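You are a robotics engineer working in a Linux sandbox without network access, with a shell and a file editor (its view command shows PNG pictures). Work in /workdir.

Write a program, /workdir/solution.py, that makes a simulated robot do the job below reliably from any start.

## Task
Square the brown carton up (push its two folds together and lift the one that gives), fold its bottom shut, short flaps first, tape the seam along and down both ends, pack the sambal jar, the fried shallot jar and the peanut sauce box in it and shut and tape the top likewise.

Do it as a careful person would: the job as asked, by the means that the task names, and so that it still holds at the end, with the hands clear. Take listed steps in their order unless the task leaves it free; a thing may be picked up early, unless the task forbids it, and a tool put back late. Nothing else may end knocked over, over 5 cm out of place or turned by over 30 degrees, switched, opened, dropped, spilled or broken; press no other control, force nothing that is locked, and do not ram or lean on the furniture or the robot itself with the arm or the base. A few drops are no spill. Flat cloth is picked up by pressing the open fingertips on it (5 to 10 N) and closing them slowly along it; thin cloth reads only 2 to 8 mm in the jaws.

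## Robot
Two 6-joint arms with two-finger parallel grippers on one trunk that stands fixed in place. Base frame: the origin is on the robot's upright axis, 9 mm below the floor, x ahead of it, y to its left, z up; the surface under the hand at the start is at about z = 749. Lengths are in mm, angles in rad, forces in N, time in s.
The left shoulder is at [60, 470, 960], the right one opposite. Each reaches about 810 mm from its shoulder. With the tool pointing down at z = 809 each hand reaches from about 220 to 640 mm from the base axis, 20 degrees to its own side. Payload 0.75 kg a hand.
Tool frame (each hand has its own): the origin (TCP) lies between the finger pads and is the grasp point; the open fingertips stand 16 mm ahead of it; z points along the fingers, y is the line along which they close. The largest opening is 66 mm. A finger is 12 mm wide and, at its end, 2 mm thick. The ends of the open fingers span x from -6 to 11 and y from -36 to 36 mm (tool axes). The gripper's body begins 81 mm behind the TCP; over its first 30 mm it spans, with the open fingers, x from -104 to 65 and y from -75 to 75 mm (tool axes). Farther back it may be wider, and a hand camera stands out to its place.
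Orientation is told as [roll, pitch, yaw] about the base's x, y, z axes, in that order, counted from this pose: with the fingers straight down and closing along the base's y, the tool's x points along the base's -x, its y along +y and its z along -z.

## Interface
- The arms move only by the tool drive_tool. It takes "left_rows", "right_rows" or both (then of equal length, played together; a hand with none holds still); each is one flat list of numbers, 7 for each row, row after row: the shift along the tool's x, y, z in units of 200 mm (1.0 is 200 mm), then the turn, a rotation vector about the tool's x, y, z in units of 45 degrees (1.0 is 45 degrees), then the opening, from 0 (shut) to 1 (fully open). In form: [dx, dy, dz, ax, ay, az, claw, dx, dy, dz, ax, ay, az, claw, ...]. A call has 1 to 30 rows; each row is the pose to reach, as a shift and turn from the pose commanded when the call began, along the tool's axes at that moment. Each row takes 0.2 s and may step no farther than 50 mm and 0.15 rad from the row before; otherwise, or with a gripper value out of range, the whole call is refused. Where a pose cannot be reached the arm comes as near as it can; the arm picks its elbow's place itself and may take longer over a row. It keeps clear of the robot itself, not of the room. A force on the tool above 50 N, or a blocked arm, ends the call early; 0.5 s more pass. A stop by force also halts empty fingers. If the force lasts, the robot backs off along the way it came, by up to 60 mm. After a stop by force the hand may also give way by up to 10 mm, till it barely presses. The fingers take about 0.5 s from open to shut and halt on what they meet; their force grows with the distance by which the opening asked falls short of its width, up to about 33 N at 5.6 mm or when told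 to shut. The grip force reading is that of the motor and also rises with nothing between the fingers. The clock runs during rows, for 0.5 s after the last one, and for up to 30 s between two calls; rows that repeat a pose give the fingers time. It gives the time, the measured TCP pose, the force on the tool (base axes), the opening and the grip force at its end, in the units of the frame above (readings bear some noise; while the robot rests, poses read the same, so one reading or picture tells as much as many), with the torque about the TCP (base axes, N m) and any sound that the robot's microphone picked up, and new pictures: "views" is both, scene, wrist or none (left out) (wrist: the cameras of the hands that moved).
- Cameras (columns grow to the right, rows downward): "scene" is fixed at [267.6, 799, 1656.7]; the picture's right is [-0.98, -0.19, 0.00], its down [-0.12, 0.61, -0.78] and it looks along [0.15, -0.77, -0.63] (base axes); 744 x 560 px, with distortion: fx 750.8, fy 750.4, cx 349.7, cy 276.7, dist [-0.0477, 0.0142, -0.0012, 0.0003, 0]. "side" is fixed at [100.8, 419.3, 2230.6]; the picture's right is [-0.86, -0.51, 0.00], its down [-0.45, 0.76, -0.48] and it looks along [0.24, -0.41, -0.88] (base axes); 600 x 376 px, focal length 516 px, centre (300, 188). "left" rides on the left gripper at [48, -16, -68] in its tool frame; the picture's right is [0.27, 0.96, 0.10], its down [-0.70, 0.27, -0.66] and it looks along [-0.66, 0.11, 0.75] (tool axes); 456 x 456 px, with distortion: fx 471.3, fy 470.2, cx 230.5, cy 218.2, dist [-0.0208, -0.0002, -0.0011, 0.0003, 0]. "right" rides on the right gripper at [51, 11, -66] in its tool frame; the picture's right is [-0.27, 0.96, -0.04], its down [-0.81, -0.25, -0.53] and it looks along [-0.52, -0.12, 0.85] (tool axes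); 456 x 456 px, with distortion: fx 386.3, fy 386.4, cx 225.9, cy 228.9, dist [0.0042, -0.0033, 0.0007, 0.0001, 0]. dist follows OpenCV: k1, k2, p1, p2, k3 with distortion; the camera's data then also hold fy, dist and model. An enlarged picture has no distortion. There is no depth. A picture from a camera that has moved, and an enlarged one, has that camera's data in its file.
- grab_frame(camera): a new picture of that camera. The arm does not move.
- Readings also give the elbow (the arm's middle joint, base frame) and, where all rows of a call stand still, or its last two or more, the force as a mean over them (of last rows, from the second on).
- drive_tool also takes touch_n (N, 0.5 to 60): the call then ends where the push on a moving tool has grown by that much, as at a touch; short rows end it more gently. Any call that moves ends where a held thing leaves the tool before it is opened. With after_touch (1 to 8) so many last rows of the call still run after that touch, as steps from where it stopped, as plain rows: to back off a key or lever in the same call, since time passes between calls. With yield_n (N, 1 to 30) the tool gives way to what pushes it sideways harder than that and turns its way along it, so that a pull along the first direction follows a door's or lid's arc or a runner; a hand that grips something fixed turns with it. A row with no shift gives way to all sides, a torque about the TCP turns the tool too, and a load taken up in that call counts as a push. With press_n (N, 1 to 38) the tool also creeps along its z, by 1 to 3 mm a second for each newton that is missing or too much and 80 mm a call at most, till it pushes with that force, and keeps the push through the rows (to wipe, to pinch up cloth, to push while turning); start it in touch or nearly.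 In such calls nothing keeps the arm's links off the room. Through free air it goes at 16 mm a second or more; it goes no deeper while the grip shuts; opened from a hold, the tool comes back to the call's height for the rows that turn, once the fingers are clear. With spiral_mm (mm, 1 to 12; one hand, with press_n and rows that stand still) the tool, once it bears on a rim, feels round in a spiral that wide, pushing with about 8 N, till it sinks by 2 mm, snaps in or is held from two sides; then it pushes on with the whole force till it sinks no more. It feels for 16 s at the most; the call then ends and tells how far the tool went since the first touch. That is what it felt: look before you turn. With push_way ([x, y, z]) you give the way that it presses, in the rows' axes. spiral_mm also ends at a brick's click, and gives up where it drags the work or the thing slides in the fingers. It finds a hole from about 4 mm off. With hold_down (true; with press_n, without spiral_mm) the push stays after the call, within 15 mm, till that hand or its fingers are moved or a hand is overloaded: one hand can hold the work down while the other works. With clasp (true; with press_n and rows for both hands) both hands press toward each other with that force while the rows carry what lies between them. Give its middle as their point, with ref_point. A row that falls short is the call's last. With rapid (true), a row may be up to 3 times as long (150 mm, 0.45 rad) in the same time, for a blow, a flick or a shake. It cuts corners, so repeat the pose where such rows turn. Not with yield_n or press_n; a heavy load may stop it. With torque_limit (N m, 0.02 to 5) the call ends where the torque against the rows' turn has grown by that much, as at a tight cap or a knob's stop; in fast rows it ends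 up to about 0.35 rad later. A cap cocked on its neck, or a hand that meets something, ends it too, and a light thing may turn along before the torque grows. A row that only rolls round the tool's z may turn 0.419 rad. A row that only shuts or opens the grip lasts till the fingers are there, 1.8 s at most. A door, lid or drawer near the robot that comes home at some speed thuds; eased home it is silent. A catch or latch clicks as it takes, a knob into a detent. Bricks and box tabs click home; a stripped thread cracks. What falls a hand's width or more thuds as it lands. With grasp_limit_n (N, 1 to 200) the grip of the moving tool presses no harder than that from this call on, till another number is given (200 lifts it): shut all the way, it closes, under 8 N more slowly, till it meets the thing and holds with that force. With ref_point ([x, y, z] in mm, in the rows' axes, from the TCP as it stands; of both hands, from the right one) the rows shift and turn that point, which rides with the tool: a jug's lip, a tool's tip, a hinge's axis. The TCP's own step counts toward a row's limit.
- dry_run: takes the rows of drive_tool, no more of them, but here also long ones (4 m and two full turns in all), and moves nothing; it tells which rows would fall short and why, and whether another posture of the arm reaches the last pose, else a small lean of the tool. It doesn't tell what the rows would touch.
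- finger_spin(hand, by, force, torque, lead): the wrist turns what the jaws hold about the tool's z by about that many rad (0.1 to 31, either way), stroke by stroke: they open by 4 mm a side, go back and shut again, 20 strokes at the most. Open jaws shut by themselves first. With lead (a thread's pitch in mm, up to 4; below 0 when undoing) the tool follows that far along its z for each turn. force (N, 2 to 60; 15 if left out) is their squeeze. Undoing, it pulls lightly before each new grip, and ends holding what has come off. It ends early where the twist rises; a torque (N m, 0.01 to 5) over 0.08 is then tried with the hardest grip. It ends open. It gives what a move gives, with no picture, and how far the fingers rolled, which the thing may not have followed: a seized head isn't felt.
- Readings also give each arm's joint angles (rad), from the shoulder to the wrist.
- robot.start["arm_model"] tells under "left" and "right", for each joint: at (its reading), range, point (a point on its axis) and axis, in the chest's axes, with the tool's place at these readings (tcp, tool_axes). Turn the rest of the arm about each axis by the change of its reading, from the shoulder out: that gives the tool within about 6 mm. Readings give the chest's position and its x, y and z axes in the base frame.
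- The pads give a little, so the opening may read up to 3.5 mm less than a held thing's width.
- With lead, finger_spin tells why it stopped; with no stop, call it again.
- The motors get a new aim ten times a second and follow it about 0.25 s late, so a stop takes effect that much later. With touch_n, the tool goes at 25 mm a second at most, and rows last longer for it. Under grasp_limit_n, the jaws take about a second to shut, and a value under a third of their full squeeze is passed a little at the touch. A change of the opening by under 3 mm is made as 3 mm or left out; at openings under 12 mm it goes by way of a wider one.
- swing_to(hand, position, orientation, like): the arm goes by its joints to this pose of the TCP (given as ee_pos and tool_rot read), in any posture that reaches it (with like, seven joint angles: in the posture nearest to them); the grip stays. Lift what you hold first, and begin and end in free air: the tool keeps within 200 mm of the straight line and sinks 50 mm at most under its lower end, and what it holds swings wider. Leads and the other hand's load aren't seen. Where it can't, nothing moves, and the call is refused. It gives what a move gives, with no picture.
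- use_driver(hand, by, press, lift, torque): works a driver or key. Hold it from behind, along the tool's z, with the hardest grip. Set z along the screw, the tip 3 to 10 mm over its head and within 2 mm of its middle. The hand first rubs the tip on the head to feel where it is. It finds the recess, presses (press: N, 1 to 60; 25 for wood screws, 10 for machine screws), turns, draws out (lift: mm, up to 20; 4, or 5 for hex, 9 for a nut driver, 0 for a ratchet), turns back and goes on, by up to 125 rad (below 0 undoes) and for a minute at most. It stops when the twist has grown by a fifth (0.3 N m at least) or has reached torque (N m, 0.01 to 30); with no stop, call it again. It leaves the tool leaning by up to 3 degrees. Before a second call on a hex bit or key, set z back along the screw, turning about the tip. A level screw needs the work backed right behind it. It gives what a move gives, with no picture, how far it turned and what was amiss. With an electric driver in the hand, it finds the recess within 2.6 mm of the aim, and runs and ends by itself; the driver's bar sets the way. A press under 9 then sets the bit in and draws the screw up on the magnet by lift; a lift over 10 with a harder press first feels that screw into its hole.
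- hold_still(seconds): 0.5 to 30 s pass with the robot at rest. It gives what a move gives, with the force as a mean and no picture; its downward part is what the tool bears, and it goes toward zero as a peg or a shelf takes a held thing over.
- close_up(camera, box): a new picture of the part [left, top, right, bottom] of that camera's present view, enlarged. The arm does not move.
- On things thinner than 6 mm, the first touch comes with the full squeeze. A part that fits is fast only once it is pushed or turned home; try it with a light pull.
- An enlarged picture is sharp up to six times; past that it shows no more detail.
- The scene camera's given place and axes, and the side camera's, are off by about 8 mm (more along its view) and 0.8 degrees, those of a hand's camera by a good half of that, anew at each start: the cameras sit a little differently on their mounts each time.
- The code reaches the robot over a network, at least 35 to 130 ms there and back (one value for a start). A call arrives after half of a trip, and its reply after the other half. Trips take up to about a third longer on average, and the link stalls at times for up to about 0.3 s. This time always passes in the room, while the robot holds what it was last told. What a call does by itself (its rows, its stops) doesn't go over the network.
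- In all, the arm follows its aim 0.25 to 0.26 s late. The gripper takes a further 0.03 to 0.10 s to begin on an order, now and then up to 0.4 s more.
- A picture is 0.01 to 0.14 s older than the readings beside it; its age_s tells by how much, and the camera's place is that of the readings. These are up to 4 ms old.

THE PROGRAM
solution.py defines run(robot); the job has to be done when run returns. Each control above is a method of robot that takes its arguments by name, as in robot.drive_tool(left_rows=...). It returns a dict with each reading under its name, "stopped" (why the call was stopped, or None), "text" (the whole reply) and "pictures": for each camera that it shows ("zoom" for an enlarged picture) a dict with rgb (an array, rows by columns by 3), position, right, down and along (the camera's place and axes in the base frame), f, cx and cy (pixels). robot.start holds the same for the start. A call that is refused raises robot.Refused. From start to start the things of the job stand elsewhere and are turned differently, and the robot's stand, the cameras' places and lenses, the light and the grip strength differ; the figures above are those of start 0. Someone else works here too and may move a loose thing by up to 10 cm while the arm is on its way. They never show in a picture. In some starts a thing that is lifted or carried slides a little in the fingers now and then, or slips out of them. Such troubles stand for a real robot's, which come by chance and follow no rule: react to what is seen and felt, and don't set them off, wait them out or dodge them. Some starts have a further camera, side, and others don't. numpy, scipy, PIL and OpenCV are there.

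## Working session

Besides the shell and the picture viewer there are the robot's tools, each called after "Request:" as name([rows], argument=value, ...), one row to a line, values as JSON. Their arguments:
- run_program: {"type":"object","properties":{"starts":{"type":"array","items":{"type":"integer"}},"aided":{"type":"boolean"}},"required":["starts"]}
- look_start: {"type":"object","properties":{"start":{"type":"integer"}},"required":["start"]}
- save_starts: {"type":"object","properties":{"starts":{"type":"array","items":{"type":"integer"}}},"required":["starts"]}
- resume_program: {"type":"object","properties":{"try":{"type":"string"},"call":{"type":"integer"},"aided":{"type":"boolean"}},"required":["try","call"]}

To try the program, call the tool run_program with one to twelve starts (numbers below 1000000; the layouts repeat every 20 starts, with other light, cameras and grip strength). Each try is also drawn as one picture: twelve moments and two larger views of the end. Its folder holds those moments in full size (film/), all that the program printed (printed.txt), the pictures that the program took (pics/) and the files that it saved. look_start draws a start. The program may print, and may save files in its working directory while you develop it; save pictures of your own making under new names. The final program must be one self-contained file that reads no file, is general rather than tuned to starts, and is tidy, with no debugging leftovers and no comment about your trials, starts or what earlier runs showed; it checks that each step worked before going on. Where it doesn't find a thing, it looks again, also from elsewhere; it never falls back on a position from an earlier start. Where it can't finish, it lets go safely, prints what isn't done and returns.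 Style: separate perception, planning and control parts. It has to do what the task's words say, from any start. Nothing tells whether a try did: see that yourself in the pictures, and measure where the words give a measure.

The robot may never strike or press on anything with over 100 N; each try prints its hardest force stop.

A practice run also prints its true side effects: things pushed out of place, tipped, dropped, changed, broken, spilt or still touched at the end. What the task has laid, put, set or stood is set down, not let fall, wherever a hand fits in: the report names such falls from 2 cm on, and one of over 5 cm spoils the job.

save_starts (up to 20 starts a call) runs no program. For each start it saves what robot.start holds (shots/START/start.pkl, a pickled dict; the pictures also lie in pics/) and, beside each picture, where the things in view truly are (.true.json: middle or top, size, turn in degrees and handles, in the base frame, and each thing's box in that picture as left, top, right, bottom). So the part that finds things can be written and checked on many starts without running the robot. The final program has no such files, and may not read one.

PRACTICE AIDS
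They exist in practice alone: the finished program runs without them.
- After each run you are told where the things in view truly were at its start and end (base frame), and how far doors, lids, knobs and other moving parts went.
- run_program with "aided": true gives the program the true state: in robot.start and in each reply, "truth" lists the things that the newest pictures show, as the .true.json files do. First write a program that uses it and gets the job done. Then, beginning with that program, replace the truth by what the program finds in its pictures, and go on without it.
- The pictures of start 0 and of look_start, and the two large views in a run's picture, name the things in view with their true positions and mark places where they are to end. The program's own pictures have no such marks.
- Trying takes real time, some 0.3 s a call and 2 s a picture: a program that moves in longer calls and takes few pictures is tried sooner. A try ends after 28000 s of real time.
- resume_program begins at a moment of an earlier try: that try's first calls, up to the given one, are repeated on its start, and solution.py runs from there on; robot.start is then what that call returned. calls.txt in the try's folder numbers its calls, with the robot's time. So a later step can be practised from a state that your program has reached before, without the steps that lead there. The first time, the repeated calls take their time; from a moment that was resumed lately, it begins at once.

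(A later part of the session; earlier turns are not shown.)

```bash
cd /workdir && cat src/i_skills.py
```

```text
# ======================================================================================
# Control: the skills
# ======================================================================================

class Skills:
    """What the hands do to the things. Each skill begins and ends with empty hands in free air."""

    def __init__(self, rig, eyes):
        self.rig, self.eyes, self.scene = rig, eyes, eyes.scene

    def space(self, hand, *but, opening=OPENING):
        """What a hand has to keep clear of while it works on some things."""
        other = OTHER[hand]
        return Space(self.rig, hand, self.scene.boxes(*but), self.rig.arms[other].joints(REST[other]), opening)

    def begin(self, hand, reach, opening=None, speed=220.):
        """Bring a hand to the first pose of a reach."""
        require(reach.rating > 0, f"the {hand} hand cannot reach its work", OutOfReach)
        if opening is not None:
            self.rig.open(hand, opening)
        travel(self.rig, hand, reach.posture, self.scene.boxes(), speed)

    def begin_at_carton(self, hand, poses, opening):
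        self.begin(hand, best_reach(self.space(hand, "carton", *self.scene.packed, opening=opening), [poses]), opening)

    def back_off(self):
        """After a mishap, stop pushing, let go and draw the hands back from whatever they are near."""
        rig, scene = self.rig, self.scene
        if scene.in_hand == "gun":
            scene.gun = Gun(planar(*rig.tips("right")[:2], scene.table, heading(scene.gun.pose[:, 0])))
        scene.in_hand = None
        with contextlib.suppress(Trouble):
            rig.relax(*HANDS)
        for hand in HANDS:
            with contextlib.suppress(Trouble):
                if rig.drives[hand].held is not None or 1 < rig.opening(hand) < 30:
                    rig.release(hand, max(44, min(rig.opening(hand) + 14, OPENING)))
                if Space(rig, hand, self.scene.boxes()).clearance(rig.drives[hand].goal) < 20:
                    rig.move_by(hand, 30 * UP - 60 * rig.goal(hand)[:3, 2], 60)
                rig.restart(hand)

    # ---- The goods

    def pull_box(self):
        """Draw the box, which neither hand can grasp where it is, nearer."""
        rig, scene = self.rig, self.scene
        hand, reach, there = plan_pull(scene, {h: self.space(h, BOX) for h in HANDS}, scene.goods[BOX])
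        self.eyes.rest(OTHER[hand])
        self.begin(hand, reach, OPENING)
        rig.settle(hand)
        self.eyes.check_good(BOX, hand)
        rig.move({hand: reach.poses[1]}, 40, opening=24)
        rig.press({hand: -7 * UP})
        rig.move({hand: reach.poses[2]}, 50)
        rig.relax(hand)
        scene.goods[BOX] = there
        rig.move_by(hand, 60 * UP)

    def carry(self, plan):
        """Take a good by one reach and set it down by another; where that fails, set it back."""
        rig, scene, name = self.rig, self.scene, plan.there.name
        hand, pick, put = plan.hand, plan.pick, plan.put
        require(put.rating > 0, f"the {name} cannot be set down where it should", OutOfReach)
        planned = scene.goods[name].pose
        self.begin(hand, pick, OPENING)
        rig.move({hand: pick.poses[1]}, settle=True)
        good = self.eyes.check_good(name, hand)
        above, _, hover, grasp = (good.pose @ inv(planned) @ pose for pose in pick.poses)
        rig.move({hand: way_round(hover, grasp)}, 50)
        width = rig.grip(hand, 20 if good.round else 15)
        rig.take(hand, good.spheres(), .2, good.box().pose[:3, 3], good.pose[:3, 3])
        require(.6 * good.size[1] < width < good.size[1] + 10, f"the fingers missed the {name}")
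        rig.move({hand: above})
        require(rig.holds(hand), f"the {name} slipped from the fingers")
        lifted, scene.in_hand = rig.drives[hand].goal, name
        try:
            self.begin(hand, put, speed=160)
            self.set_down(hand, put.poses, replace(good, pose=plan.there.pose))
        finally:
            if rig.holds(hand):
                rig.move({hand: shift(max(0, put.poses[0][2, 3] - rig.goal(hand)[2, 3]) * UP) @ rig.goal(hand)})
                travel(rig, hand, lifted, scene.boxes(), 160)
                self.set_down(hand, [above, hover, grasp], good)

    def set_down(self, hand, poses, good):
        """Lower a held good through some poses till it is felt to be borne, let go and go back."""
        rig = self.rig
        rig.settle(hand)
        for pose in [*poses[1:-1], shift(14 * UP) @ poses[-1]]:
            rig.move({hand: pose}, 90)
            require(rig.holds(hand), f"the {good.name} slipped from the fingers")
            require(rig.lag(hand)[2] < 9, f"the {good.name} meets something on its way down")
        hanging = rig.lag(hand)[2]
        for depth in (4, 9, 14):
            if rig.lag(hand)[2] < hanging + 3:
                rig.move({hand: shift(-depth * UP) @ poses[-1]}, 30)
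        require(rig.lag(hand)[2] >= hanging + 3, f"nothing bears the {good.name}")
        rig.release(hand, min(rig.opening(hand) + 14, OPENING))
        self.scene.goods[good.name], self.scene.in_hand = good, None
        rig.move({hand: poses[-2::-1]}, 120)

    # ---- The flat carton

    def drag_carton(self, goal):
        """Slide the flat carton under the fingertips till its base is at a pose."""
        rig, way = self.rig, plan_drag(self.scene, goal)
        holds = [tips_at(vec(0, 0, 10 + 6 * np.sin(tilt)), aim(lean(Y, tilt), y=side * X))
                 for tilt in rad([0, 14]) for side in (-1, 1)]
        reach = best_reach(self.space("right", "carton"),
                           [[shift(40 * UP) @ way[0] @ hold, *[pose @ hold for pose in way]] for hold in holds], 8)
        self.begin("right", reach, OPENING)
        rig.settle("right")
        self.eyes.check_carton("right")
        rig.move({"right": reach.poses[1]}, 40)
        rig.press({"right": -8 * UP})
        rig.move({"right": reach.poses[2:]}, 70)
        self.scene.carton = Carton.lying(goal, self.scene.carton.skew)
        rig.relax("right")
        rig.move_by("right", 70 * UP)

    def square_carton(self):
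        """Push the folds together, lift the right one and lay the tube over till its creases keep it square."""
        rig, base = self.rig, self.scene.carton.base(self.scene.table)
        length = base[:3, 0]

        def low(place, height):
            return scoop_pose(base, place, height, lean(-X, rad(45)))

        def swung(angle, toward, rise=2.6):
            return scoop_pose(base, hinge + 140 * np.cos(rad(angle)), rise + 140 * np.sin(rad(angle)), toward)

        stop = [stop_pose(base, rad(tilt)) for tilt in (24, 32, 42, 50, 50)]
        self.begin_at_carton("left", [shift(40 * UP) @ stop[0]], OPENING)
        self.begin_at_carton("right", [low(262, 40)], OPENING)
        rig.settle(*HANDS)
        self.eyes.check_carton(*HANDS)
        rig.move({"left": stop[0], "right": low(262, 1.4)}, 40)
        rig.press({"left": -10 * UP, "right": -5 * UP})
        base = shift(np.clip(rig.lag("right")[2], -4, 4) * UP) @ base
        rig.move({"right": low(262, 16)}, 40, push={"right": 0 * UP})
        rig.move({"right": low(252, 7.5)}, 40, settle=True)
        rig.move({"right": low(234, 7.5)}, 30)
        hinge = 94 + rig.lag("right") @ length
        for angle, force in ((3, 10), (6, 14), (12, 13), (20, 9), (32, 5)):
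            rig.move({"right": swung(angle, lean(-X, rad(45)))}, 40, push={"right": -force * length})
        for (angle, force, tilt), pose in zip(((50, 3, 35), (70, 2, 22), (85, 2, 12), (98, 2, 5)), stop[1:]):
            rig.move({"left": pose, "right": swung(angle, lean(-X, rad(tilt)))}, 50,
                     push={"left": -4 * UP, "right": -force * length})
        rig.move({"right": swung(98, -UP)}, 50, push={"right": -2 * length - 10 * UP})
        rig.relax("left")
        rig.move_by("left", 150 * UP - 130 * length)
        over = [swung(angle, lean(Y, rad(15)), 6) for angle in np.linspace(100, 133, 6)]
        rig.move({"right": over[1:]}, 50, push={"right": -length - 4 * UP})
        rig.wait(12)
        rig.move({"right": over[::-1]}, 50, push={"right": -2 * UP})
        rig.move({"right": swung(96, lean(Y, rad(15)), 26)}, 50, push={"right": 0 * UP})
        rig.move_by("right", 50 * UP)
        self.scene.carton = Carton.lying(self.scene.carton.base(self.scene.table), 0.)

    # ---- The squared carton

    def clasp_carton(self, goal, rolls, lift, hold, force=8.):
        """Take the carton by its short walls between both hands and set it down at a pose, or as near as there is room."""
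        rig, carton = self.rig, self.scene.carton
        start = carton.pose @ shift(Carton.HALF[1] * np.sin(carton.skew) * X)
        spaces = {h: self.space(h, "carton", *self.scene.packed, opening=60) for h in HANDS}
        goal, plan = plan_clasp(spaces, start, [shift(-short * Y) @ goal for short in (0, 15, 35, 60)], rolls, lift, *hold)

        def part(index):
            return {h: plan[h].poses[index] for h in HANDS}

        def squeeze(pose):
            return {h: -force * END[h] * pose[:3, 0] for h in HANDS}

        for hand in HANDS:
            self.begin(hand, plan[hand], 60)
        rig.settle(*HANDS)
        self.eyes.check_carton(*HANDS)
        rig.move(part(1), 40)
        rig.press(squeeze(start))
        rig.move(part(2), 60)
        rig.move(part(slice(3, -3)), 80, push=squeeze(goal))
        rig.move(part(-3), 50)
        self.scene.carton = replace(carton, pose=goal, skew=0.)
        rig.relax(*HANDS)
        rig.move(part(slice(-2, None)), 60)

    def shift_carton(self, goal):
        """Slide the full carton to a pose, or carry the empty one there; the open tube is held a little past square meanwhile."""
        carton = self.scene.carton
        if self.scene.packed:
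            self.clasp_carton(goal, [0], 0, (Y, 20 * UP), 11)
        elif carton.shut(LOWER):
            self.clasp_carton(goal, [0], 15, (Y, 20 * UP))
        else:
            self.clasp_carton(goal, [0], 15, (Y if carton.folded() else along(rad(96)), 5 * UP))

    def fold_flaps(self):
        """Fold the upper short flaps in and the long ones over them, and hold those down till their creases set.

        Short flaps that are let go spring up and block the long ones. So each hand holds one
        down with a finger while its other finger brings the far long flap over it.
        """
        rig, carton = self.rig, self.scene.carton
        length = carton.pose[:3, 0]

        def straddle(hand, keys):
            return [straddle_pose(carton, hand, place, rad(roll), opening) for place, roll, opening in keys]

        def both(keys, inward, down):
            rig.move({h: straddle(h, keys) for h in HANDS}, 40, opening=keys[-1][2],
                     push={h: -END[h] * inward * length - down * UP for h in HANDS})

        def short(*arc):
            return [(on_short_flap(rad(angle), lever), 12, OPENING) for angle, lever in arc]

        def withdraw(hand):
            rig.move({hand: straddle(hand, [(held, 78, 60)])}, 40, opening=60, push={hand: -5 * UP})
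            rig.move({hand: straddle(hand, [((84, 8), 78, 60)])}, 30, push={hand: 0 * UP})
            rig.move({hand: straddle(hand, [((135, 22), 78, 60), ((150, 90), 60, 60)])}, 80)

        def lay_flat(hand, side):
            angles, reach = plan_laying(Space(rig, hand, self.scene.boxes("carton", *self.scene.packed), opening=0), carton, side)
            self.begin(hand, reach, 0)
            rig.settle(hand)
            rig.move({hand: reach.poses[1:3]}, 60)
            for pose, angle in zip(reach.poses[3:], angles[1:]):
                force = -4 * carton.flap(side, angle)[:3, 0]
                rig.move({hand: pose, OTHER[hand]: rig.goal(OTHER[hand])}, 60,
                         push={hand: force, OTHER[hand]: -15 * UP - level(force)})
            rig.press({hand: -11 * UP, OTHER[hand]: -11 * UP})
            require(abs(rig.lag(hand)[2]) < 9 and norm(rig.lag(hand)) < 25, "a long flap does not go down")
            carton.flaps[UPPER, side] = np.pi / 2
            return reach.poses[-3:]

        held, first = (74, -4), [((135, 40), 12, OPENING)]
        for hand in HANDS:
            self.begin_at_carton(hand, straddle(hand, first + [(held, 12, OPENING), (held, 78, 42)]), OPENING)
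        rig.settle(*HANDS)
        self.eyes.check_carton(*HANDS)
        both(short((0, 45)), 0, 0)
        both(short((20, 45)), 3.5, 1)
        both(short((35, 43), (50, 40)), 3, 3.5)
        both(short((65, 36), (80, 30), (100, 26)), -1, 9)
        require(all(abs(rig.lag(h)[2]) < 8 for h in HANDS), "a short flap does not go down")
        both([(held, 43, OPENING)], 0, 10)
        both([(held, 66, 56)], 0, 11)
        both([(held, 78, 42)], 0, 11)
        carton.flaps[UPPER, :NEAR] = rad([90, 52, 90])
        rig.press({"right": -15 * UP})
        withdraw("left")
        easing = {"left": lay_flat("left", NEAR)}
        withdraw("right")
        carton.flaps[UPPER, FAR] = rad(30)
        easing["right"] = lay_flat("right", FAR)
        rig.wait(12)
        rig.move(easing, 40, push={h: 0 * UP for h in HANDS})
        rig.move({h: shift(50 * UP + 40 * END[h] * length) @ rig.goal(h) for h in HANDS})
        carton.flaps[UPPER] = rad([88, 52, 88, 52])

    def open_near_flap(self):
        """Bend the near long flap outward to let a hand in, holding the carton by the far one."""
        rig, carton = self.rig, self.scene.carton
        pinch = flap_poses(carton, FAR, [carton.flaps[UPPER, FAR]], (0, 15, 26), aim(lean(X, rad(20)), y=Y))[0]
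        first, R = carton.flaps[UPPER, NEAR], aim(lean(-X, rad(35)), y=-Y)
        angles = np.linspace(first, rad(-100), 7)
        outside = shift(-OPENING / 2 * carton.pose[:3, 1])
        inside, *arc = (outside @ pose for pose in flap_poses(carton, NEAR, [first], (-20, 5, 55), R)
                        + flap_poses(carton, NEAR, angles, (-3, 5, 55), R))
        self.begin_at_carton("left", [shift(75 * UP) @ pinch, pinch], 50)
        self.begin_at_carton("right", [shift(45 * UP) @ inside, *arc], OPENING)
        rig.settle(*HANDS)
        self.eyes.check_carton(*HANDS)
        rig.move({"left": pinch, "right": inside}, 70)
        rig.grip("left")
        rig.move({"left": pinch, "right": arc[0]}, 50, push={"left": -6 * UP})
        for pose, angle in zip(arc[1:], angles[1:]):
            force = 3.5 * carton.flap(NEAR, angle)[:3, 0]
            rig.move({"left": pinch, "right": pose}, 50, push={"left": -6 * UP - level(force), "right": force})
        rig.wait(10)
        rig.move({"left": [pinch] * 4, "right": arc[-2:-6:-1]}, 50, push={"left": -3 * UP, "right": 0 * UP})
        rig.release("left", 50)
        rig.move({"left": shift(75 * UP) @ pinch, "right": shift(60 * UP) @ rig.goal("right")})
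        carton.flaps[UPPER, NEAR] = rad(-58)

    def straighten_far_flap(self):
        """Bend the far long flap, which leans into the short flaps' way, back out, while the right hand bears on the near rim."""
        rig, carton = self.rig, self.scene.carton
        angles, force = [carton.flaps[UPPER, FAR] + rad(20), rad(-21)], 3.5 * carton.pose[:3, 1]
        rim = flap_poses(carton, NEAR, [0], (-2, 10, 5), aim(lean(Y, rad(25)), x=-UP))[0]
        ways = {"left": flap_poses(carton, FAR, angles, (-3, 15, 55), aim(lean(X, rad(38)), x=-UP)), "right": [shift(15 * UP) @ rim, rim]}
        for hand, opening in (("left", 0), ("right", 40)):
            self.begin_at_carton(hand, [shift(60 * UP) @ ways[hand][0], *ways[hand]], opening)
        rig.settle(*HANDS)
        self.eyes.check_carton(*HANDS)
        rig.move({"left": ways["left"][0], "right": rim}, 50, push={"right": -9 * UP})
        rig.move({"left": ways["left"][1], "right": rim}, 30, push={"left": force, "right": -9 * UP - force})
        rig.wait(3)
        rig.move({h: way[0] for h, way in ways.items()}, 40, push={h: 0 * UP for h in HANDS})
        rig.move({h: shift(60 * UP) @ way[0] for h, way in ways.items()})
        carton.flaps[UPPER, FAR] = rad(-5)

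    # ---- The tape gun

    def grip_gun(self, reach, mass):
        """Shut the right hand on the gun's handle, by a reach that was planned for the gun as last seen."""
        rig, scene = self.rig, self.scene
        grasp = inv(scene.gun.pose) @ reach.poses[1]
        self.begin("right", reach, 44 if mass else 56)
        rig.settle("right")
        gun = self.eyes.check_gun()
        if scene.gun_home is None:
            scene.gun_home = gun.pose
        rig.move({"right": [shift(z * UP) @ gun.pose @ grasp for z in (50, 0)]}, 50)
        width = rig.grip("right")
        rig.take("right", gun.spheres(), mass, *apply(gun.pose, [Gun.BALANCE, Gun.ROLLER]))
        require(15 < width < (28 if mass else 40), "the fingers missed the gun's handle")
        scene.in_hand = "gun"

    def leave_gun(self, pose):
        self.rig.release("right", self.rig.opening("right") + 22)
        self.scene.gun, self.scene.in_hand = replace(self.scene.gun, pose=pose), None
        self.rig.move_by("right", 70 * UP)

    def slide_gun(self, goal):
        """Slide the gun over the table toward a level frame."""
        gun, reach = self.scene.gun, plan_gun_slide(self.scene, self.space("right", "gun", opening=56), goal)
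        self.grip_gun(reach, 0)
        self.rig.move({"right": reach.poses[2:]}, 80)
        self.leave_gun(reach.poses[-1] @ inv(reach.poses[1]) @ gun.pose)

    def roll_gun(self):
        """Tip the fallen gun a quarter turn toward lying as it should, or else slide it to where that can be done."""
        rig, scene = self.rig, self.scene
        reach = plan_gun_roll(self.space("right", "gun", opening=44), scene.gun, scene.table)
        if reach.rating < .05 or gun_by_carton(scene):
            self.slide_gun(station(GUN_ROLLING, scene.table))
            return
        self.begin("right", reach, OPENING)
        rig.settle("right")
        rig.move({"right": reach.poses[1]}, 50)
        require(15 < rig.grip("right") < 38, "the fingers missed the gun's handle")
        rig.move({"right": reach.poses[2:-1]}, 60)
        rig.release("right", 58)
        rig.move({"right": reach.poses[-1]}, 40)

    def tape_seam(self):
        """Pick the gun up till it hangs from the right hand, tape the upper seam and lay the gun down again.

        The left hand holds the carton till the gun is away, or tape that is not cut would drag it along.
        """
        rig, scene = self.rig, self.scene
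        lift = plan_gun_lift(self.space("right", "gun", opening=44), scene.gun, scene.table)
        self.grip_gun(lift, Gun.MASS)
        rig.move({"right": lift.poses[2:]}, 90)
        require(rig.holds("right"), "the gun slipped from the fingers")
        hanging = rig.drives["right"].goal
        try:
            whole = self.run_tape()
        except Trouble:
            with contextlib.suppress(Trouble):
                rig.relax("right")
                rig.move_by("right", 70 * UP, 60)
            raise
        finally:
            if rig.holds("right"):
                travel(rig, "right", hanging, scene.boxes(), 150)
                rig.move({"right": lift.poses[:0:-1]}, 80)
                self.leave_gun(lift.poses[1] @ inv(Gun.GRASP))
        rig.relax("left")
        rig.move_by("left", 70 * UP)
        return whole

    def run_tape(self):
        """With the gun in hand, tape up the right end, along the seam and down the left end, and cut the tape.

        Tells whether one whole strip was heard to come off the roll.
        """
        rig, scene, carton = self.rig, self.scene, self.scene.carton
        length, grasp = carton.pose[:3, 0], Gun.GRASP
        wall, top = Carton.OUTER[[0, 2]] + Gun.ROLLER_RADIUS

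        def poses(*keys):
            hold = grasp @ spin(2, -rig.twist("right"))
            return [taping_pose(carton, place, height, rad(pitch)) @ hold for place, height, pitch in keys]

        def roller():
            gun = rig.tool("right") @ spin(2, rig.twist("right")) @ inv(grasp)
            return apply(inv(carton.pose) @ gun, Gun.ROLLER)[[0, 2]]

        def let_up(key):
            """Take the roller off the carton, as far as the gun springs back in the fingers."""
            for _ in range(6):
                twist = rig.twist("right")
                rig.move({"right": poses(key)}, 40, push={"right": 0 * UP})
                if abs(rig.twist("right") - twist) < rad(1):
                    break

        def hop(*keys):
            """The roller would catch in the notch at a corner, so it goes round through the air."""
            let_up(keys[0])
            rig.move({"right": poses(*keys[1:])}, 70, settle=True)

        def lay(first, last, toward, force):
            """Roll from key to key; more slowly and harder where no tape is heard to come off the roll."""
            first, way = vec(*first), np.subtract(last, first)
            span, gone, misses, rips = norm(way[:2]), 0, 0, rig.sounds.count("rip")
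            rig.move({"right": poses(first)}, 30)
            while misses < 9:
                rig.move({"right": poses(first + way * gone / span)}, 30, push={"right": force * toward})
                reached = max(gone, (roller() - first[:2]) @ way[:2] / span)
                if rig.sounds.count("rip") == rips:
                    gone, misses, force = min(gone + (4 if gone > misses else 1), span + 9), misses + 1, force + .6
                elif reached > span - 7:
                    return
                else:
                    gone, misses, rips = min(reached + 20, span), 0, rig.sounds.count("rip")
            let_up(first + way * gone / span - 12 * vec(toward @ length, toward[2], 0))
            raise Trouble("the tape does not take")

        def start_strip():
            nonlocal grasp
            rig.move({"right": way[0]}, 70, settle=True)
            grasp = self.eyes.check_hold()
            rig.move({"right": poses((wall + 15, 7, -8))}, 70, settle=True)
            lay((wall, 7, -8), (wall, 40, -8), -length, 4.5)

        rig.sounds = ""
        self.begin_at_carton("left", [astride_pose(carton, 55), astride_pose(carton, 0)], OPENING)
        rig.settle("left")
        self.eyes.check_carton("left")
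        rig.move({"left": astride_pose(carton, 0)}, 40, push={"left": -14 * UP})
        carton.flaps[UPPER] = np.pi / 2
        way = poses((wall + 15, top + 5, -8), (wall + 15, 0, -8), (0, top, -8), (-wall, top, -57), (-wall, 3, -57))
        self.begin("right", best_reach(self.space("right", "carton", *scene.packed, opening=22), [way]), speed=150)
        try:
            start_strip()
        except Trouble:      # the gun may have settled in the fingers at the first touch
            require(rig.holds("right"), "the gun slipped from the fingers")
            start_strip()
        # In giving way the gun creeps down in the fingers; where its roller meets the top tells how far.
        high = top + 35 * max(0, abs(rig.twist("right")) - .1)
        hop((wall + 12, 42, -8), (wall + 6, high, -8), (wall - 5, high + 12, -4), (92, high + 11, -4))
        rig.move({"right": poses((92, top, -4))}, 30)
        grasp = shift(-max(0, rig.lag("right")[2] - 2) * X) @ grasp
        lay((92, top, -4), (10, top, -7), -UP, 7)
        rig.move({"left": astride_pose(carton, 12)}, 30, push={"left": 0 * UP})
        rig.move_by("left", 60 * UP - 40 * length)
        self.begin_at_carton("left", [steadying_pose(carton, 33), steadying_pose(carton, 0)], 28)
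        rig.settle("left")
        rig.move({"left": steadying_pose(carton, 0)}, 40)
        rig.press({"left": -17 * UP})
        lay((-10, top, -7), (-96, top, -10), -UP, 7)
        hop((-94, top + 13, -10), (-105, top + 15, -55), (-wall - 10, top + 6, -57), (-wall - 10, 41, -57))
        rig.press({"left": -17 * UP - 3.5 * length})
        lay((-wall, 41, -57), (-wall, 21, -57), length, 4)
        whole = "snap" not in rig.sounds
        rig.move({"right": poses((-wall, 8, -57))}, 30)
        height = roller()[1]
        for step, pitch in enumerate((-48, -41, -34, -27, -20)):
            rig.move({"right": poses((-wall, height - step, pitch))}, 30, push={"right": 4 * length})
            if rig.sounds.endswith("snap"):
                break
        let_up((-wall - 16, height, -30))
        rig.move({"right": poses((-wall - 36, 130, -25))})
        return whole
```

```bash
cd /workdir && cat src/f_model.py; cat exp/real.py; ls runs/083_start122 runs/083_start122/pics | head -30; ls runs/083_start122/pics | wc -l; cat runs/083_start122/printed.txt runs/083_start131/printed.txt runs/083_start126/printed.txt
```

```text
# ======================================================================================
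# Models of the things
# ======================================================================================

SIDES = (X, Y, -X, -Y)                       # outward from a carton's walls; even ones are short
END = {"left": -1, "right": 1}               # the end of the carton at which each hand works
FAR, NEAR = 1, 3                             # its long sides, as it stands before the robot
UPPER, LOWER = 0, 1
JARS, BOX = ("sambal jar", "fried shallot jar"), "peanut sauce box"      # the jar with the redder lid first


@dataclass
class Carton:
    """The carton as a tube. Its frame lies in its middle, with x along its length and z along the tube.

    flaps holds how far each flap is folded in, at the +z end and at the -z end; skew is how
    far the short walls lean toward +x from the wall at -y.
    """
    pose: np.ndarray
    flaps: np.ndarray = field(default_factory=lambda: np.zeros((2, 4)))
    skew: float = 0.

    BOARD, FLAP = 3.6, 71.2
    HALF = vec(101.8, 71.8, 0)               # to the middle of the board
    HINGE = (44.2, 48.)                      # along z, for short and long flaps
    SPAN = (67.2, 97.3)                      # half of their widths
    OUTER = vec(103.6, 73.6, 50.)            # half of its size when shut
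    RIM = HINGE[1] + FLAP

    @classmethod
    def lying(cls, base, skew):
        """The tube on a long wall, given a level frame on the table under that wall's middle."""
        return cls(base @ shift(cls.OUTER[1] * UP) @ spin(0, np.pi / 2), skew=skew)

    def base(self, table):
        return planar(*self.pose[:2, 3], table, heading(self.pose[:, 0]))

    def standing(self):
        return self.pose[2, 2] > .7

    def folded(self):
        """Whether the upper short flaps lie under the long ones, which spring half open till they are taped."""
        return (self.flaps[UPPER] > rad([65, 30, 65, 30])).all()

    def jammed(self):
        """Whether the upper far flap leans in so far that a short one, which still stands, would catch on it."""
        return self.flaps[UPPER, FAR] > rad(1.5) and self.flaps[UPPER, ::2].min() < rad(12)

    def shut(self, end):
        return self.flaps[end].min() > rad(80)

    def askew(self):
        """Whether it stands open at both ends and so far out of square that a push on its short flaps would flatten it."""
        return self.standing() and not self.folded() and not self.shut(LOWER) and self.skew > rad(1.5)

    def contains(self, good):
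        return self.standing() and Box(self.pose, self.OUTER).distance(good.box().pose[:3, 3]) <= 0

    def turned_over(self):
        """The same carton with its frame's z toward its other end."""
        return Carton(self.pose @ spin(0, np.pi), self.flaps[::-1, [0, 3, 2, 1]])

    def wall(self, side):
        """Frame in the middle of a wall, with x outward and z along the tube."""
        shear = np.array([[1, np.sin(self.skew), 0], [0, np.cos(self.skew), 0], [0, 0, 1]])
        foot = -self.HALF * Y
        middle = foot + shear @ (SIDES[side] * self.HALF - foot)
        return self.pose @ planar(*middle, heading(SIDES[side]) - (0 if side % 2 else self.skew))

    def flap(self, side, angle=None, end=UPPER):
        """Frame in the middle of a flap's hinge, with x out of its outer face and z along the flap."""
        angle = self.flaps[end, side] if angle is None else angle
        return self.wall(side) @ spin(0, end * np.pi) @ shift(0, 0, self.HINGE[side % 2]) @ spin(1, -angle)

    def panels(self):
        """Its four walls and eight flaps."""
        half = self.BOARD / 2
        walls = [Box(self.wall(s), vec(half, self.HALF[1 - s % 2], self.HINGE[s % 2])) for s in range(4)]
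        return walls + [Box.spanning((-half, -self.SPAN[s % 2], 0), (half, self.SPAN[s % 2], self.FLAP), self.flap(s, end=e))
                        for e in (UPPER, LOWER) for s in range(4)]

    def bounds(self):
        corners = apply(inv(self.pose), np.concatenate([panel.corners() for panel in self.panels()]))
        return Box.spanning(corners.min(0), corners.max(0), self.pose)


@dataclass
class Good:
    """A jar or box to be packed. Its frame lies under its middle, with x along a box's long side."""
    name: str
    pose: np.ndarray
    size: np.ndarray
    round: bool

    LID = .85                        # of a jar's width

    def fallen(self):
        return self.pose[2, 2] < .7

    def toppled(self):
        """The jar on its side, with its middle over the same spot and its lid toward its frame's x."""
        return replace(self, pose=self.pose @ shift(-self.size[2] / 2, 0, self.size[0] / 2) @ spin(1, np.pi / 2))

    def box(self):
        return (Drum if self.round else Box)(self.pose @ shift(self.size[2] / 2 * UP), self.size / 2)

    def spheres(self):
        radius = self.size[1] / 2 + 5
        ends = vec(0, 0, self.size[2] / 2 - 20) if self.round else vec(self.size[0] / 2 - 20, 0, 0)
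        return np.c_[apply(self.box().pose, [-ends, ends]), [radius, radius]]


@dataclass
class Gun:
    """The tape gun. As it lies on its plate, its frame is under its middle, with x from handle to head.

    After a fall it may rest rolled about that x by some quarter turns.
    """
    pose: np.ndarray
    quarters: int = 0

    ROLLER, ROLLER_RADIUS = vec(141.5, -49.5, 29), 12.
    ROLL, ROLL_RADIUS = vec(36, 9.5, 0), 54.
    TAPE = 48.                       # its width
    MASS, BALANCE = .4, vec(25, 0, 29)
    GRASP = tips_at(vec(-38, -18, 22), TOOL_DOWN)
    HANDLE = Box.spanning((-153, -28.5, 13), (-22, -7, 44))

    @classmethod
    def rests(cls, base):
        """The gun in each way it can rest on a level frame: on either side, on its roller, or at any pitch on its roll's rim."""
        ways = [(0, np.eye(4)), (2, shift(58 * UP)), (3, shift(45 * UP) @ spin(1, rad(-6.4)))]
        ways += [(1, shift(cls.ROLL_RADIUS * UP) @ spin(1, pitch) @ shift(-cls.ROLL[0], 0, cls.ROLL[1]))
                 for pitch in rad(np.linspace(-21.5, 49, 10))]
        return [cls(base @ pose @ spin(0, -quarters * np.pi / 2), quarters) for quarters, pose in ways]

    def base(self, table):
        return planar(*self.pose[:2, 3], table, heading(self.pose[:, 0]))

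    def boxes(self):
        spans = [((-18, -45, 0), (90, 64, 56)), ((80, -62, 0), (154, -10, 58)), ((-153, -30, 0), (-18, -6, 46))]
        return [Box.spanning(*span, self.pose) for span in spans]

    def spheres(self):
        spheres = np.r_[[(*(self.ROLL + 32 * along(a) + 29 * UP), 30) for a in np.arange(8) * np.pi / 4],
                        *[beads((135, -42, z, 20), (105, -28, z, 22), 2) for z in (14, 44)],
                        beads((-140, -18, 29, 20), (-30, -18, 29, 20), 6)]
        return np.c_[apply(self.pose, spheres[:, :3]), spheres[:, 3]]


def inside(corner, points):
    """How far points lie inside the table's edges that meet in its near left corner."""
    return (apply(inv(corner), points)[..., :2] * [1, -1]).min(-1)


@dataclass
class Scene:
    """What is known of the table and the things on it."""
    table: float
    fixtures: list                   # boxes round what is to be left alone
    carton: Carton = None
    gun: Gun = None
    goods: dict = field(default_factory=dict)
    packed: list = field(default_factory=list)
    corner: np.ndarray = None        # frame in the table's near left corner
    gun_home: np.ndarray = None      # where the gun lay when it was first taken
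    in_hand: str = None

    def loose_goods(self):
        return [good for name, good in self.goods.items() if name not in self.packed]

    def boxes(self, *but):
        but = (*but, self.in_hand)
        things = {name: [good.box()] for name, good in self.goods.items()}
        things["table"] = [Box.spanning((150, -1200, 0), (1500, 900, self.table))]
        things["carton"] = self.carton.panels() if self.carton else []
        things["gun"] = self.gun.boxes() if self.gun else []
        return self.fixtures + [box for name, boxes in things.items() if name not in but for box in boxes]
PRE={}
def note(eyes,kind,V,*more):
    tap=eyes.rig.robot; keep(f'see{tap.n:03}_{kind}',dict(views=V,scene=eyes.scene,off=getattr(eyes,'off',np.eye(4)),truth=tap.truth,true=tap.K,more=more,n=tap.n))
def terr(eyes,t):
    tap=eyes.rig.robot; off=getattr(eyes,'off',np.eye(4))
    if t is None: return 'NONE'
    if not tap.truth: return ints(t.pose[:3,3])
    if isinstance(t,Carton): K=tap.K; return f'e{ints((t.pose-off@K.pose)[:3,3])} y{deg(wrap(heading(t.pose[:,0])-heading(K.pose[:,0]))):.0f} s{deg(t.skew-K.skew):.0f} f{ints(deg(t.flaps[0]-K.flaps[0]))}'
    return min((ints(t.pose[:2,3]-apply(off,g['centre'])[:2]) for n,g in tap.truth.items() if n in GOODS+('red tape gun',)),key=lambda s:norm(vec(*eval(s))))
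def spy(eyes):
    G=globals(); tap=eyes.rig.robot; last=[0]; su=surest
    def s2(sight,things,enough): r=su(sight,things,enough); last[0]=max([sight.agreement(t) for t in things]+[0]); return r
    G['surest']=s2
    fr=find_roller
    def fr2(v,g):
        r=fr(v,g); D=true_gun_in_hand(tap); note(eyes,'roller',[v],g,D); print(f'  [{tap.n}] roller',r,D and ints(apply(D[0],Gun.ROLLER)-Gun.ROLLER),f='see.txt'); return r
    G['find_roller']=fr2
    def wrapf(name):
        f=G[name]
        def g(*a,**k):
            a=(*a,*k.values())
            V=a[0].views if name=='find_near' else a[1] if name=='calibrate' else a[0]; t0=time.process_time()
            if name not in('find_jars','find_box','find_gun') or eyes.scene.corner is not None: note(eyes,name[5:],V,*(a[1:] if name!='calibrate' else (a[0],a[2])),*([a[0].others] if name=='find_near' else []))
            r=f(*a); dt=time.process_time()-t0; cams=''.join(v.camera[0 if v.camera in HANDS else 1] for v in V)
            if name=='calibrate':
                if tap.truth: eyes.off=shift(r[0][:3,3]-(tap.K.base(tap.truth['sambal jar']['foot_top_z'][0])@shift(70,0,0))[:3,3])
                print('calibrated',len(r[1]),len(V),ints(getattr(eyes,'off',np.eye(4))[:3,3]))
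            elif name!='find_fixtures': print(f'  [{tap.n}] {name} {cams} {type(a[1]).__name__[:4]} {last[0]:.2f}',[terr(eyes,t) for t in (r if isinstance(r,list) else [r])],f'{dt:.0f}s',f='see.txt')
            return r
        G[name]=g
    for name in('calibrate','find_near','find_jars','find_box','find_gun','find_carton','find_fixtures'): wrapf(name)
def run(robot):
    tap=Tap(robot)
    if RESUME: job,i,tap.n,T=min((fetch('/workdir/runs/'+p,tap) for p in RESUME.split(',')),key=lambda s:abs(s[0].rig.reading['time']-robot.start['time'])+norm(vec(*s[0].rig.reading['left_ee_pos'])-robot.start['left_ee_pos'])); tap.truth={**T,**{k:dict(t,n=tap.n) for k,t in tap.truth.items()}}; job.rig.reading=robot.start; tap.K=tap.K or job.scene.carton
    else: job,i=Job(tap),0
    tap.rig=job.rig; spy(job.eyes)
    for i,(name,done,act) in list(enumerate(job.steps()))[i:STOP]:
        if i in PRE: PRE[i](job,tap); print('  perturbed',tap.n,cstate(tap),things(tap))
        t0=time.time(); n0=tap.n; s0=len(job.rig.sounds)
        def logged():
            keep(f'state{tap.n}',(job,i,tap.n,tap.truth))
            try: act()
            except Trouble as e: print(f'  @{tap.n}',[(f.name,f.lineno) for f in traceback.extract_tb(e.__traceback__)[2:5]],cstate(tap)); raise
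        try: job.achieve(name,done,logged)
        except Exception as e:
            print(f'{n0}-{tap.n} {name} FAILED',repr(e),[(f.name,f.lineno) for f in traceback.extract_tb(e.__traceback__)[2:]],cstate(tap)); keep('fail',(job,i,tap.n,tap.truth))
            for c in job.eyes.cameras.wide: tap.grab_frame(camera=c)
            return
        S=job.rig.sounds
        print(f'{n0}-{tap.n} {act.__name__} {time.time()-t0:.0f}s',cstate(tap) if 1<i<11 else '',things(tap) if i in(8,) else '',f"rips {S.count('rip')} snaps {S.count('snap')}" if 'tape its' in name else '')
runs/083_start122:
calls.txt
film
film.png
pics
printed.txt
solution.py

runs/083_start122/pics:
000_left.json
000_left.png
000_right.json
000_right.png
000_scene.json
000_scene.png
000_side.json
000_side.png
006_scene.json
006_scene.png
007_side.json
007_side.png
008_zoom.json
008_zoom.png
009_zoom.json
009_zoom.png
012_left.json
012_left.png
013_zoom.json
013_zoom.png
014_zoom.json
460
Trying to pack the jars and the box: the peanut sauce box cannot be set down where it should
Trying to pack the jars and the box: the peanut sauce box cannot be set down where it should
Trying to pack the jars and the box: the peanut sauce box cannot be set down where it should
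Trying to pack the jars and the box: the peanut sauce box cannot be set down where it should
Trying to pack the jars and the box: the peanut sauce box cannot be set down where it should
Trying to pack the jars and the box: the peanut sauce box cannot be set down where it should
Trying to pack the jars and the box: the peanut sauce box cannot be set down where it should
Trying to pack the jars and the box: the peanut sauce box cannot be set down where it should
Giving up, as 8 tries to pack the jars and the box failed. Not done: pack the jars and the box, fold its top shut, tape its top, put the tape gun back, take the hands clear.
Trying to pack the jars and the box: the sambal jar cannot be set down where it should
Trying to pack the jars and the box: the sambal jar cannot be set down where it should
Trying to pack the jars and the box: the sambal jar cannot be set down where it should
Trying to pack the jars and the box: the sambal jar cannot be set down where it should
Trying to pack the jars and the box: a way of the left hand is out of its reach
Trying to pack the jars and the box: the fried shallot jar cannot be set down where it should
Trying to pack the jars and the box: the fried shallot jar cannot be set down where it should
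Done: the carton is packed and taped shut.
Trying to find the things: the cameras do not agree on the flat carton
Trying to find the things: the cameras do not agree on the flat carton
Trying to find the things: the cameras do not agree on the flat carton
Trying to find the things: the cameras do not agree on the flat carton
Done: the carton is packed and taped shut.
```

```bash
cd /workdir && ls runs/083_start122/pics | grep png | tr '\n' ' ' | sed 's/.png//g'; echo; echo; ls runs/083_start131/pics | grep png | tr '\n' ' ' | sed 's/.png//g'; cat tmp/u.py; cat mont.py; head -c 600 runs/083_start122/calls.txt; cat runs/083_start122/pics/798_left.json
```

```text
000_left 000_right 000_scene 000_side 006_scene 007_side 008_zoom 009_zoom 012_left 013_zoom 014_zoom 016_left 019_left 021_left 024_left 027_left 029_left 033_right 036_right 039_right 041_right 044_right 046_right 049_right 052_zoom 053_zoom 054_scene 055_side 057_left 060_left 063_left 065_left 069_right 072_right 074_right 079_left 101_left 123_left 143_left 144_zoom 145_zoom 148_left 149_zoom 150_zoom 153_right 154_zoom 162_left 165_right 166_zoom 169_left 170_right 171_zoom 172_zoom 200_left 202_right 203_zoom 211_left 212_right 213_zoom 214_zoom 225_left 228_right 229_zoom 236_left 237_right 238_zoom 239_zoom 282_left 286_right 287_zoom 298_left 299_right 300_zoom 301_zoom 313_left 317_right 318_zoom 325_right 332_left 333_zoom 334_zoom 341_left 401_right 402_zoom 405_left 407_right 408_zoom 416_left 417_right 418_zoom 419_zoom 430_left 434_right 435_zoom 442_left 443_right 444_zoom 445_zoom 463_left 465_right 466_zoom 472_left 474_right 475_zoom 477_left 478_zoom 480_left 481_zoom 482_zoom 485_right 486_zoom 492_left 493_right 494_zoom 495_zoom 505_left 508_right 509_zoom 516_left 518_right 519_zoom 521_left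 522_zoom 524_left 525_zoom 526_zoom 528_right 529_zoom 537_left 538_right 539_zoom 540_zoom 553_left 556_right 557_zoom 563_left 565_right 566_zoom 568_left 569_zoom 571_left 572_zoom 573_zoom 576_right 577_zoom 587_left 588_right 589_zoom 590_zoom 602_left 605_right 606_zoom 613_left 615_right 616_zoom 618_left 619_zoom 621_left 622_zoom 623_zoom 625_right 626_zoom 635_left 636_right 637_zoom 638_zoom 649_left 652_right 653_zoom 659_left 661_right 662_zoom 664_left 665_zoom 667_left 668_zoom 669_zoom 671_right 672_zoom 680_left 681_right 682_zoom 683_zoom 696_left 699_right 700_zoom 706_left 708_right 709_zoom 711_left 712_zoom 714_left 715_zoom 716_zoom 718_right 719_zoom 731_left 732_right 733_zoom 734_zoom 746_left 749_right 750_zoom 756_left 758_right 759_zoom 762_left 763_zoom 765_left 766_zoom 767_zoom 769_right 770_zoom 775_left 776_right 777_zoom 778_zoom 788_left 791_right 792_zoom 798_left 800_right 801_zoom 804_left 805_zoom 807_left 808_zoom 809_zoom 811_right 812_zoom 

000_left 000_right 000_scene 000_side 006_scene 007_side 008_zoom 009_zoom 012_left 013_zoom 014_zoom 016_left 017_zoom 020_left 023_left 025_left 028_left 030_left 034_right 037_right 041_right 043_right 046_right 048_right 051_right 053_zoom 054_zoom 055_scene 056_side 058_left 061_left 064_left 066_left 070_right 073_right 076_right 085_left 1049_right 1050_zoom 1051_zoom 1054_left 1056_right 1057_zoom 1058_zoom 105_left 122_left 141_left 142_zoom 143_zoom 145_left 146_zoom 147_zoom 155_right 156_zoom 157_zoom 165_left 167_right 168_zoom 169_zoom 177_left 178_right 179_zoom 206_left 208_right 209_zoom 210_zoom 220_left 221_right 222_zoom 223_zoom 234_left 237_right 238_zoom 239_zoom 248_left 249_right 250_zoom 251_zoom 262_left 265_right 266_zoom 267_zoom 275_left 276_right 277_zoom 278_zoom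 320_left 323_right 324_zoom 325_zoom 334_left 335_right 336_zoom 337_zoom 348_left 351_right 352_zoom 353_zoom 357_right 364_left 365_zoom 370_left 433_right 434_zoom 437_left 439_right 440_zoom 441_zoom 449_left 450_right 451_zoom 452_zoom 463_left 466_right 467_zoom 468_zoom 473_left 493_left 494_zoom 495_zoom 497_left 499_right 500_zoom 501_zoom 507_left 509_right 510_zoom 511_zoom 513_left 514_zoom 515_zoom 517_right 518_zoom 528_left 529_right 530_zoom 531_zoom 541_left 544_right 545_zoom 546_zoom 553_left 555_right 556_zoom 557_zoom 559_left 560_zoom 561_zoom 563_right 564_zoom 574_left 575_right 576_zoom 577_zoom 590_left 593_right 594_zoom 595_zoom 601_left 603_right 604_zoom 605_zoom 607_left 608_zoom 609_zoom 612_right 613_zoom 622_left 623_right 624_zoom 625_zoom 637_left 640_right 641_zoom 642_zoom 649_left 651_right 652_zoom 653_zoom 655_left 656_zoom 657_zoom 659_right 660_zoom 667_left 668_right 669_zoom 670_zoom 680_left 684_right 685_zoom 686_zoom 690_left 708_left 710_right 711_zoom 712_zoom 714_left 715_zoom 716_zoom 719_left 720_zoom 721_zoom 723_right 724_zoom 725_zoom 733_left 734_right 735_zoom 736_zoom 746_left 749_right 750_zoom 751_zoom 754_left 756_right 757_zoom 759_zoom 765_left 767_right 768_zoom 769_zoom 771_left 772_zoom 773_zoom 775_right 776_zoom 777_zoom 785_left 786_right 787_zoom 788_zoom 798_left 802_right 803_zoom 804_zoom 810_left 812_right 813_zoom 814_zoom 816_left 817_zoom 819_right 820_zoom 821_zoom 827_left 828_right 829_zoom 830_zoom 840_left 843_right 844_zoom 845_zoom 854_left 872_left 873_zoom 874_zoom 876_left 878_right 879_zoom 880_zoom 887_left 888_right 889_zoom 890_zoom 933_left 937_right 938_zoom 939_zoom 950_left 951_right 952_zoom 953_zoom 965_left 968_right 969_zoom 970_zoom 974_right 980_left 981_zoom 987_left exec(open('/workdir/tmp/t2.py').read());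 import json
def uview(job,run,name):
    p=f'/workdir/runs/{run}/pics/{name}'; d=json.load(open(p+'.json')); d['rgb']=cv2.imread(p+'.png')[...,::-1]; cam=name.split('_')[1]; C=job.eyes.cameras
    if cam=='zoom': cam=min(C.wide,key=lambda n:norm(C.wide[n].told[:3,3]-d['position']))
    v=View(d,cam)
    if cam in HANDS:
        arm=job.rig.arms[cam]; P=v.told@inv(C.on_tool[cam]); q=arm.joints(P); q=arm.postures(P)[0] if q is None else q
        v.joints=arm.ideal_joints(P,q); C.place(v); clear=np.ones(v.rgb.shape[:2],np.uint8); F=arm.links(v.joints)
        for link,sp in arm.parts(66)[-2:]: v.cover(clear,apply(F[link],sp[:,:3]),sp[:,3]+3)
        v.set_clear(clear)
    return C.place(v)
import sys,glob
from PIL import Image, ImageDraw
def mont(files,out,cols=3,w=None):
    ims=[Image.open(f).convert('RGB') for f in files]
    if w: ims=[i.resize((w,int(i.height*w/i.width))) for i in ims]
    W=max(i.width for i in ims);H=max(i.height for i in ims)
    rows=(len(ims)+cols-1)//cols
    m=Image.new('RGB',(W*cols,H*rows))
    for k,(i,f) in enumerate(zip(ims,files)):
        ImageDraw.Draw(i).text((3,3),f.split('/')[-1],fill=(255,255,0))
        m.paste(i,((k%cols)*W,(k//cols)*H))
    m.save(out)
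if __name__=='__main__':
    mont(sys.argv[4:],sys.argv[1],int(sys.argv[2]),int(sys.argv[3]))
1 0.8 s swing_to
2 1.6 s swing_to
3 5.9 s drive_tool
4 8.6 s drive_tool
5 8.7 s grab_frame
6 8.8 s grab_frame
7 10.0 s close_up
8 10.1 s close_up
9 14.8 s drive_tool
10 14.9 s grab_frame
11 15.0 s close_up
12 15.1 s close_up
13 17.7 s drive_tool
14 17.7 s grab_frame
15 21.7 s drive_tool
16 21.8 s grab_frame
17 25.0 s drive_tool
18 25.1 s grab_frame
19 29.1 s drive_tool
20 29.1 s grab_frame
21 34.9 s drive_tool
22 35.0 s grab_frame
23 37.4 s drive_tool
24 37.5 s grab_frame
25 43.9 s drive_tool
26 46.2 s drive_tool
27 46.2 s grab_frame
28 50.7 s drive_tool
29 50.7 s grab_frame
30 55.9 s drive_to{"position": [283.6, 274.0, 1139.4], "right": [0.9021, 0.4135, -0.1232], "down": [0.3646, -0.5776, 0.7304], "along": [0.2309, -0.7038, -0.6719], "f": 385.4, "cx": 227.1, "cy": 227.6, "fy": 385.3, "dist": [-0.0473, -0.0034, 0.0001, 0.0002, 0], "model": "radial", "age_s": 0.044}
```

```bash
cd /workdir && P=runs/083_start122/pics; python3 mont.py tmp/v.png 4 400 $P/798_left.png $P/800_right.png $P/801_zoom.png $P/804_left.png
```

```text
(no output)
```

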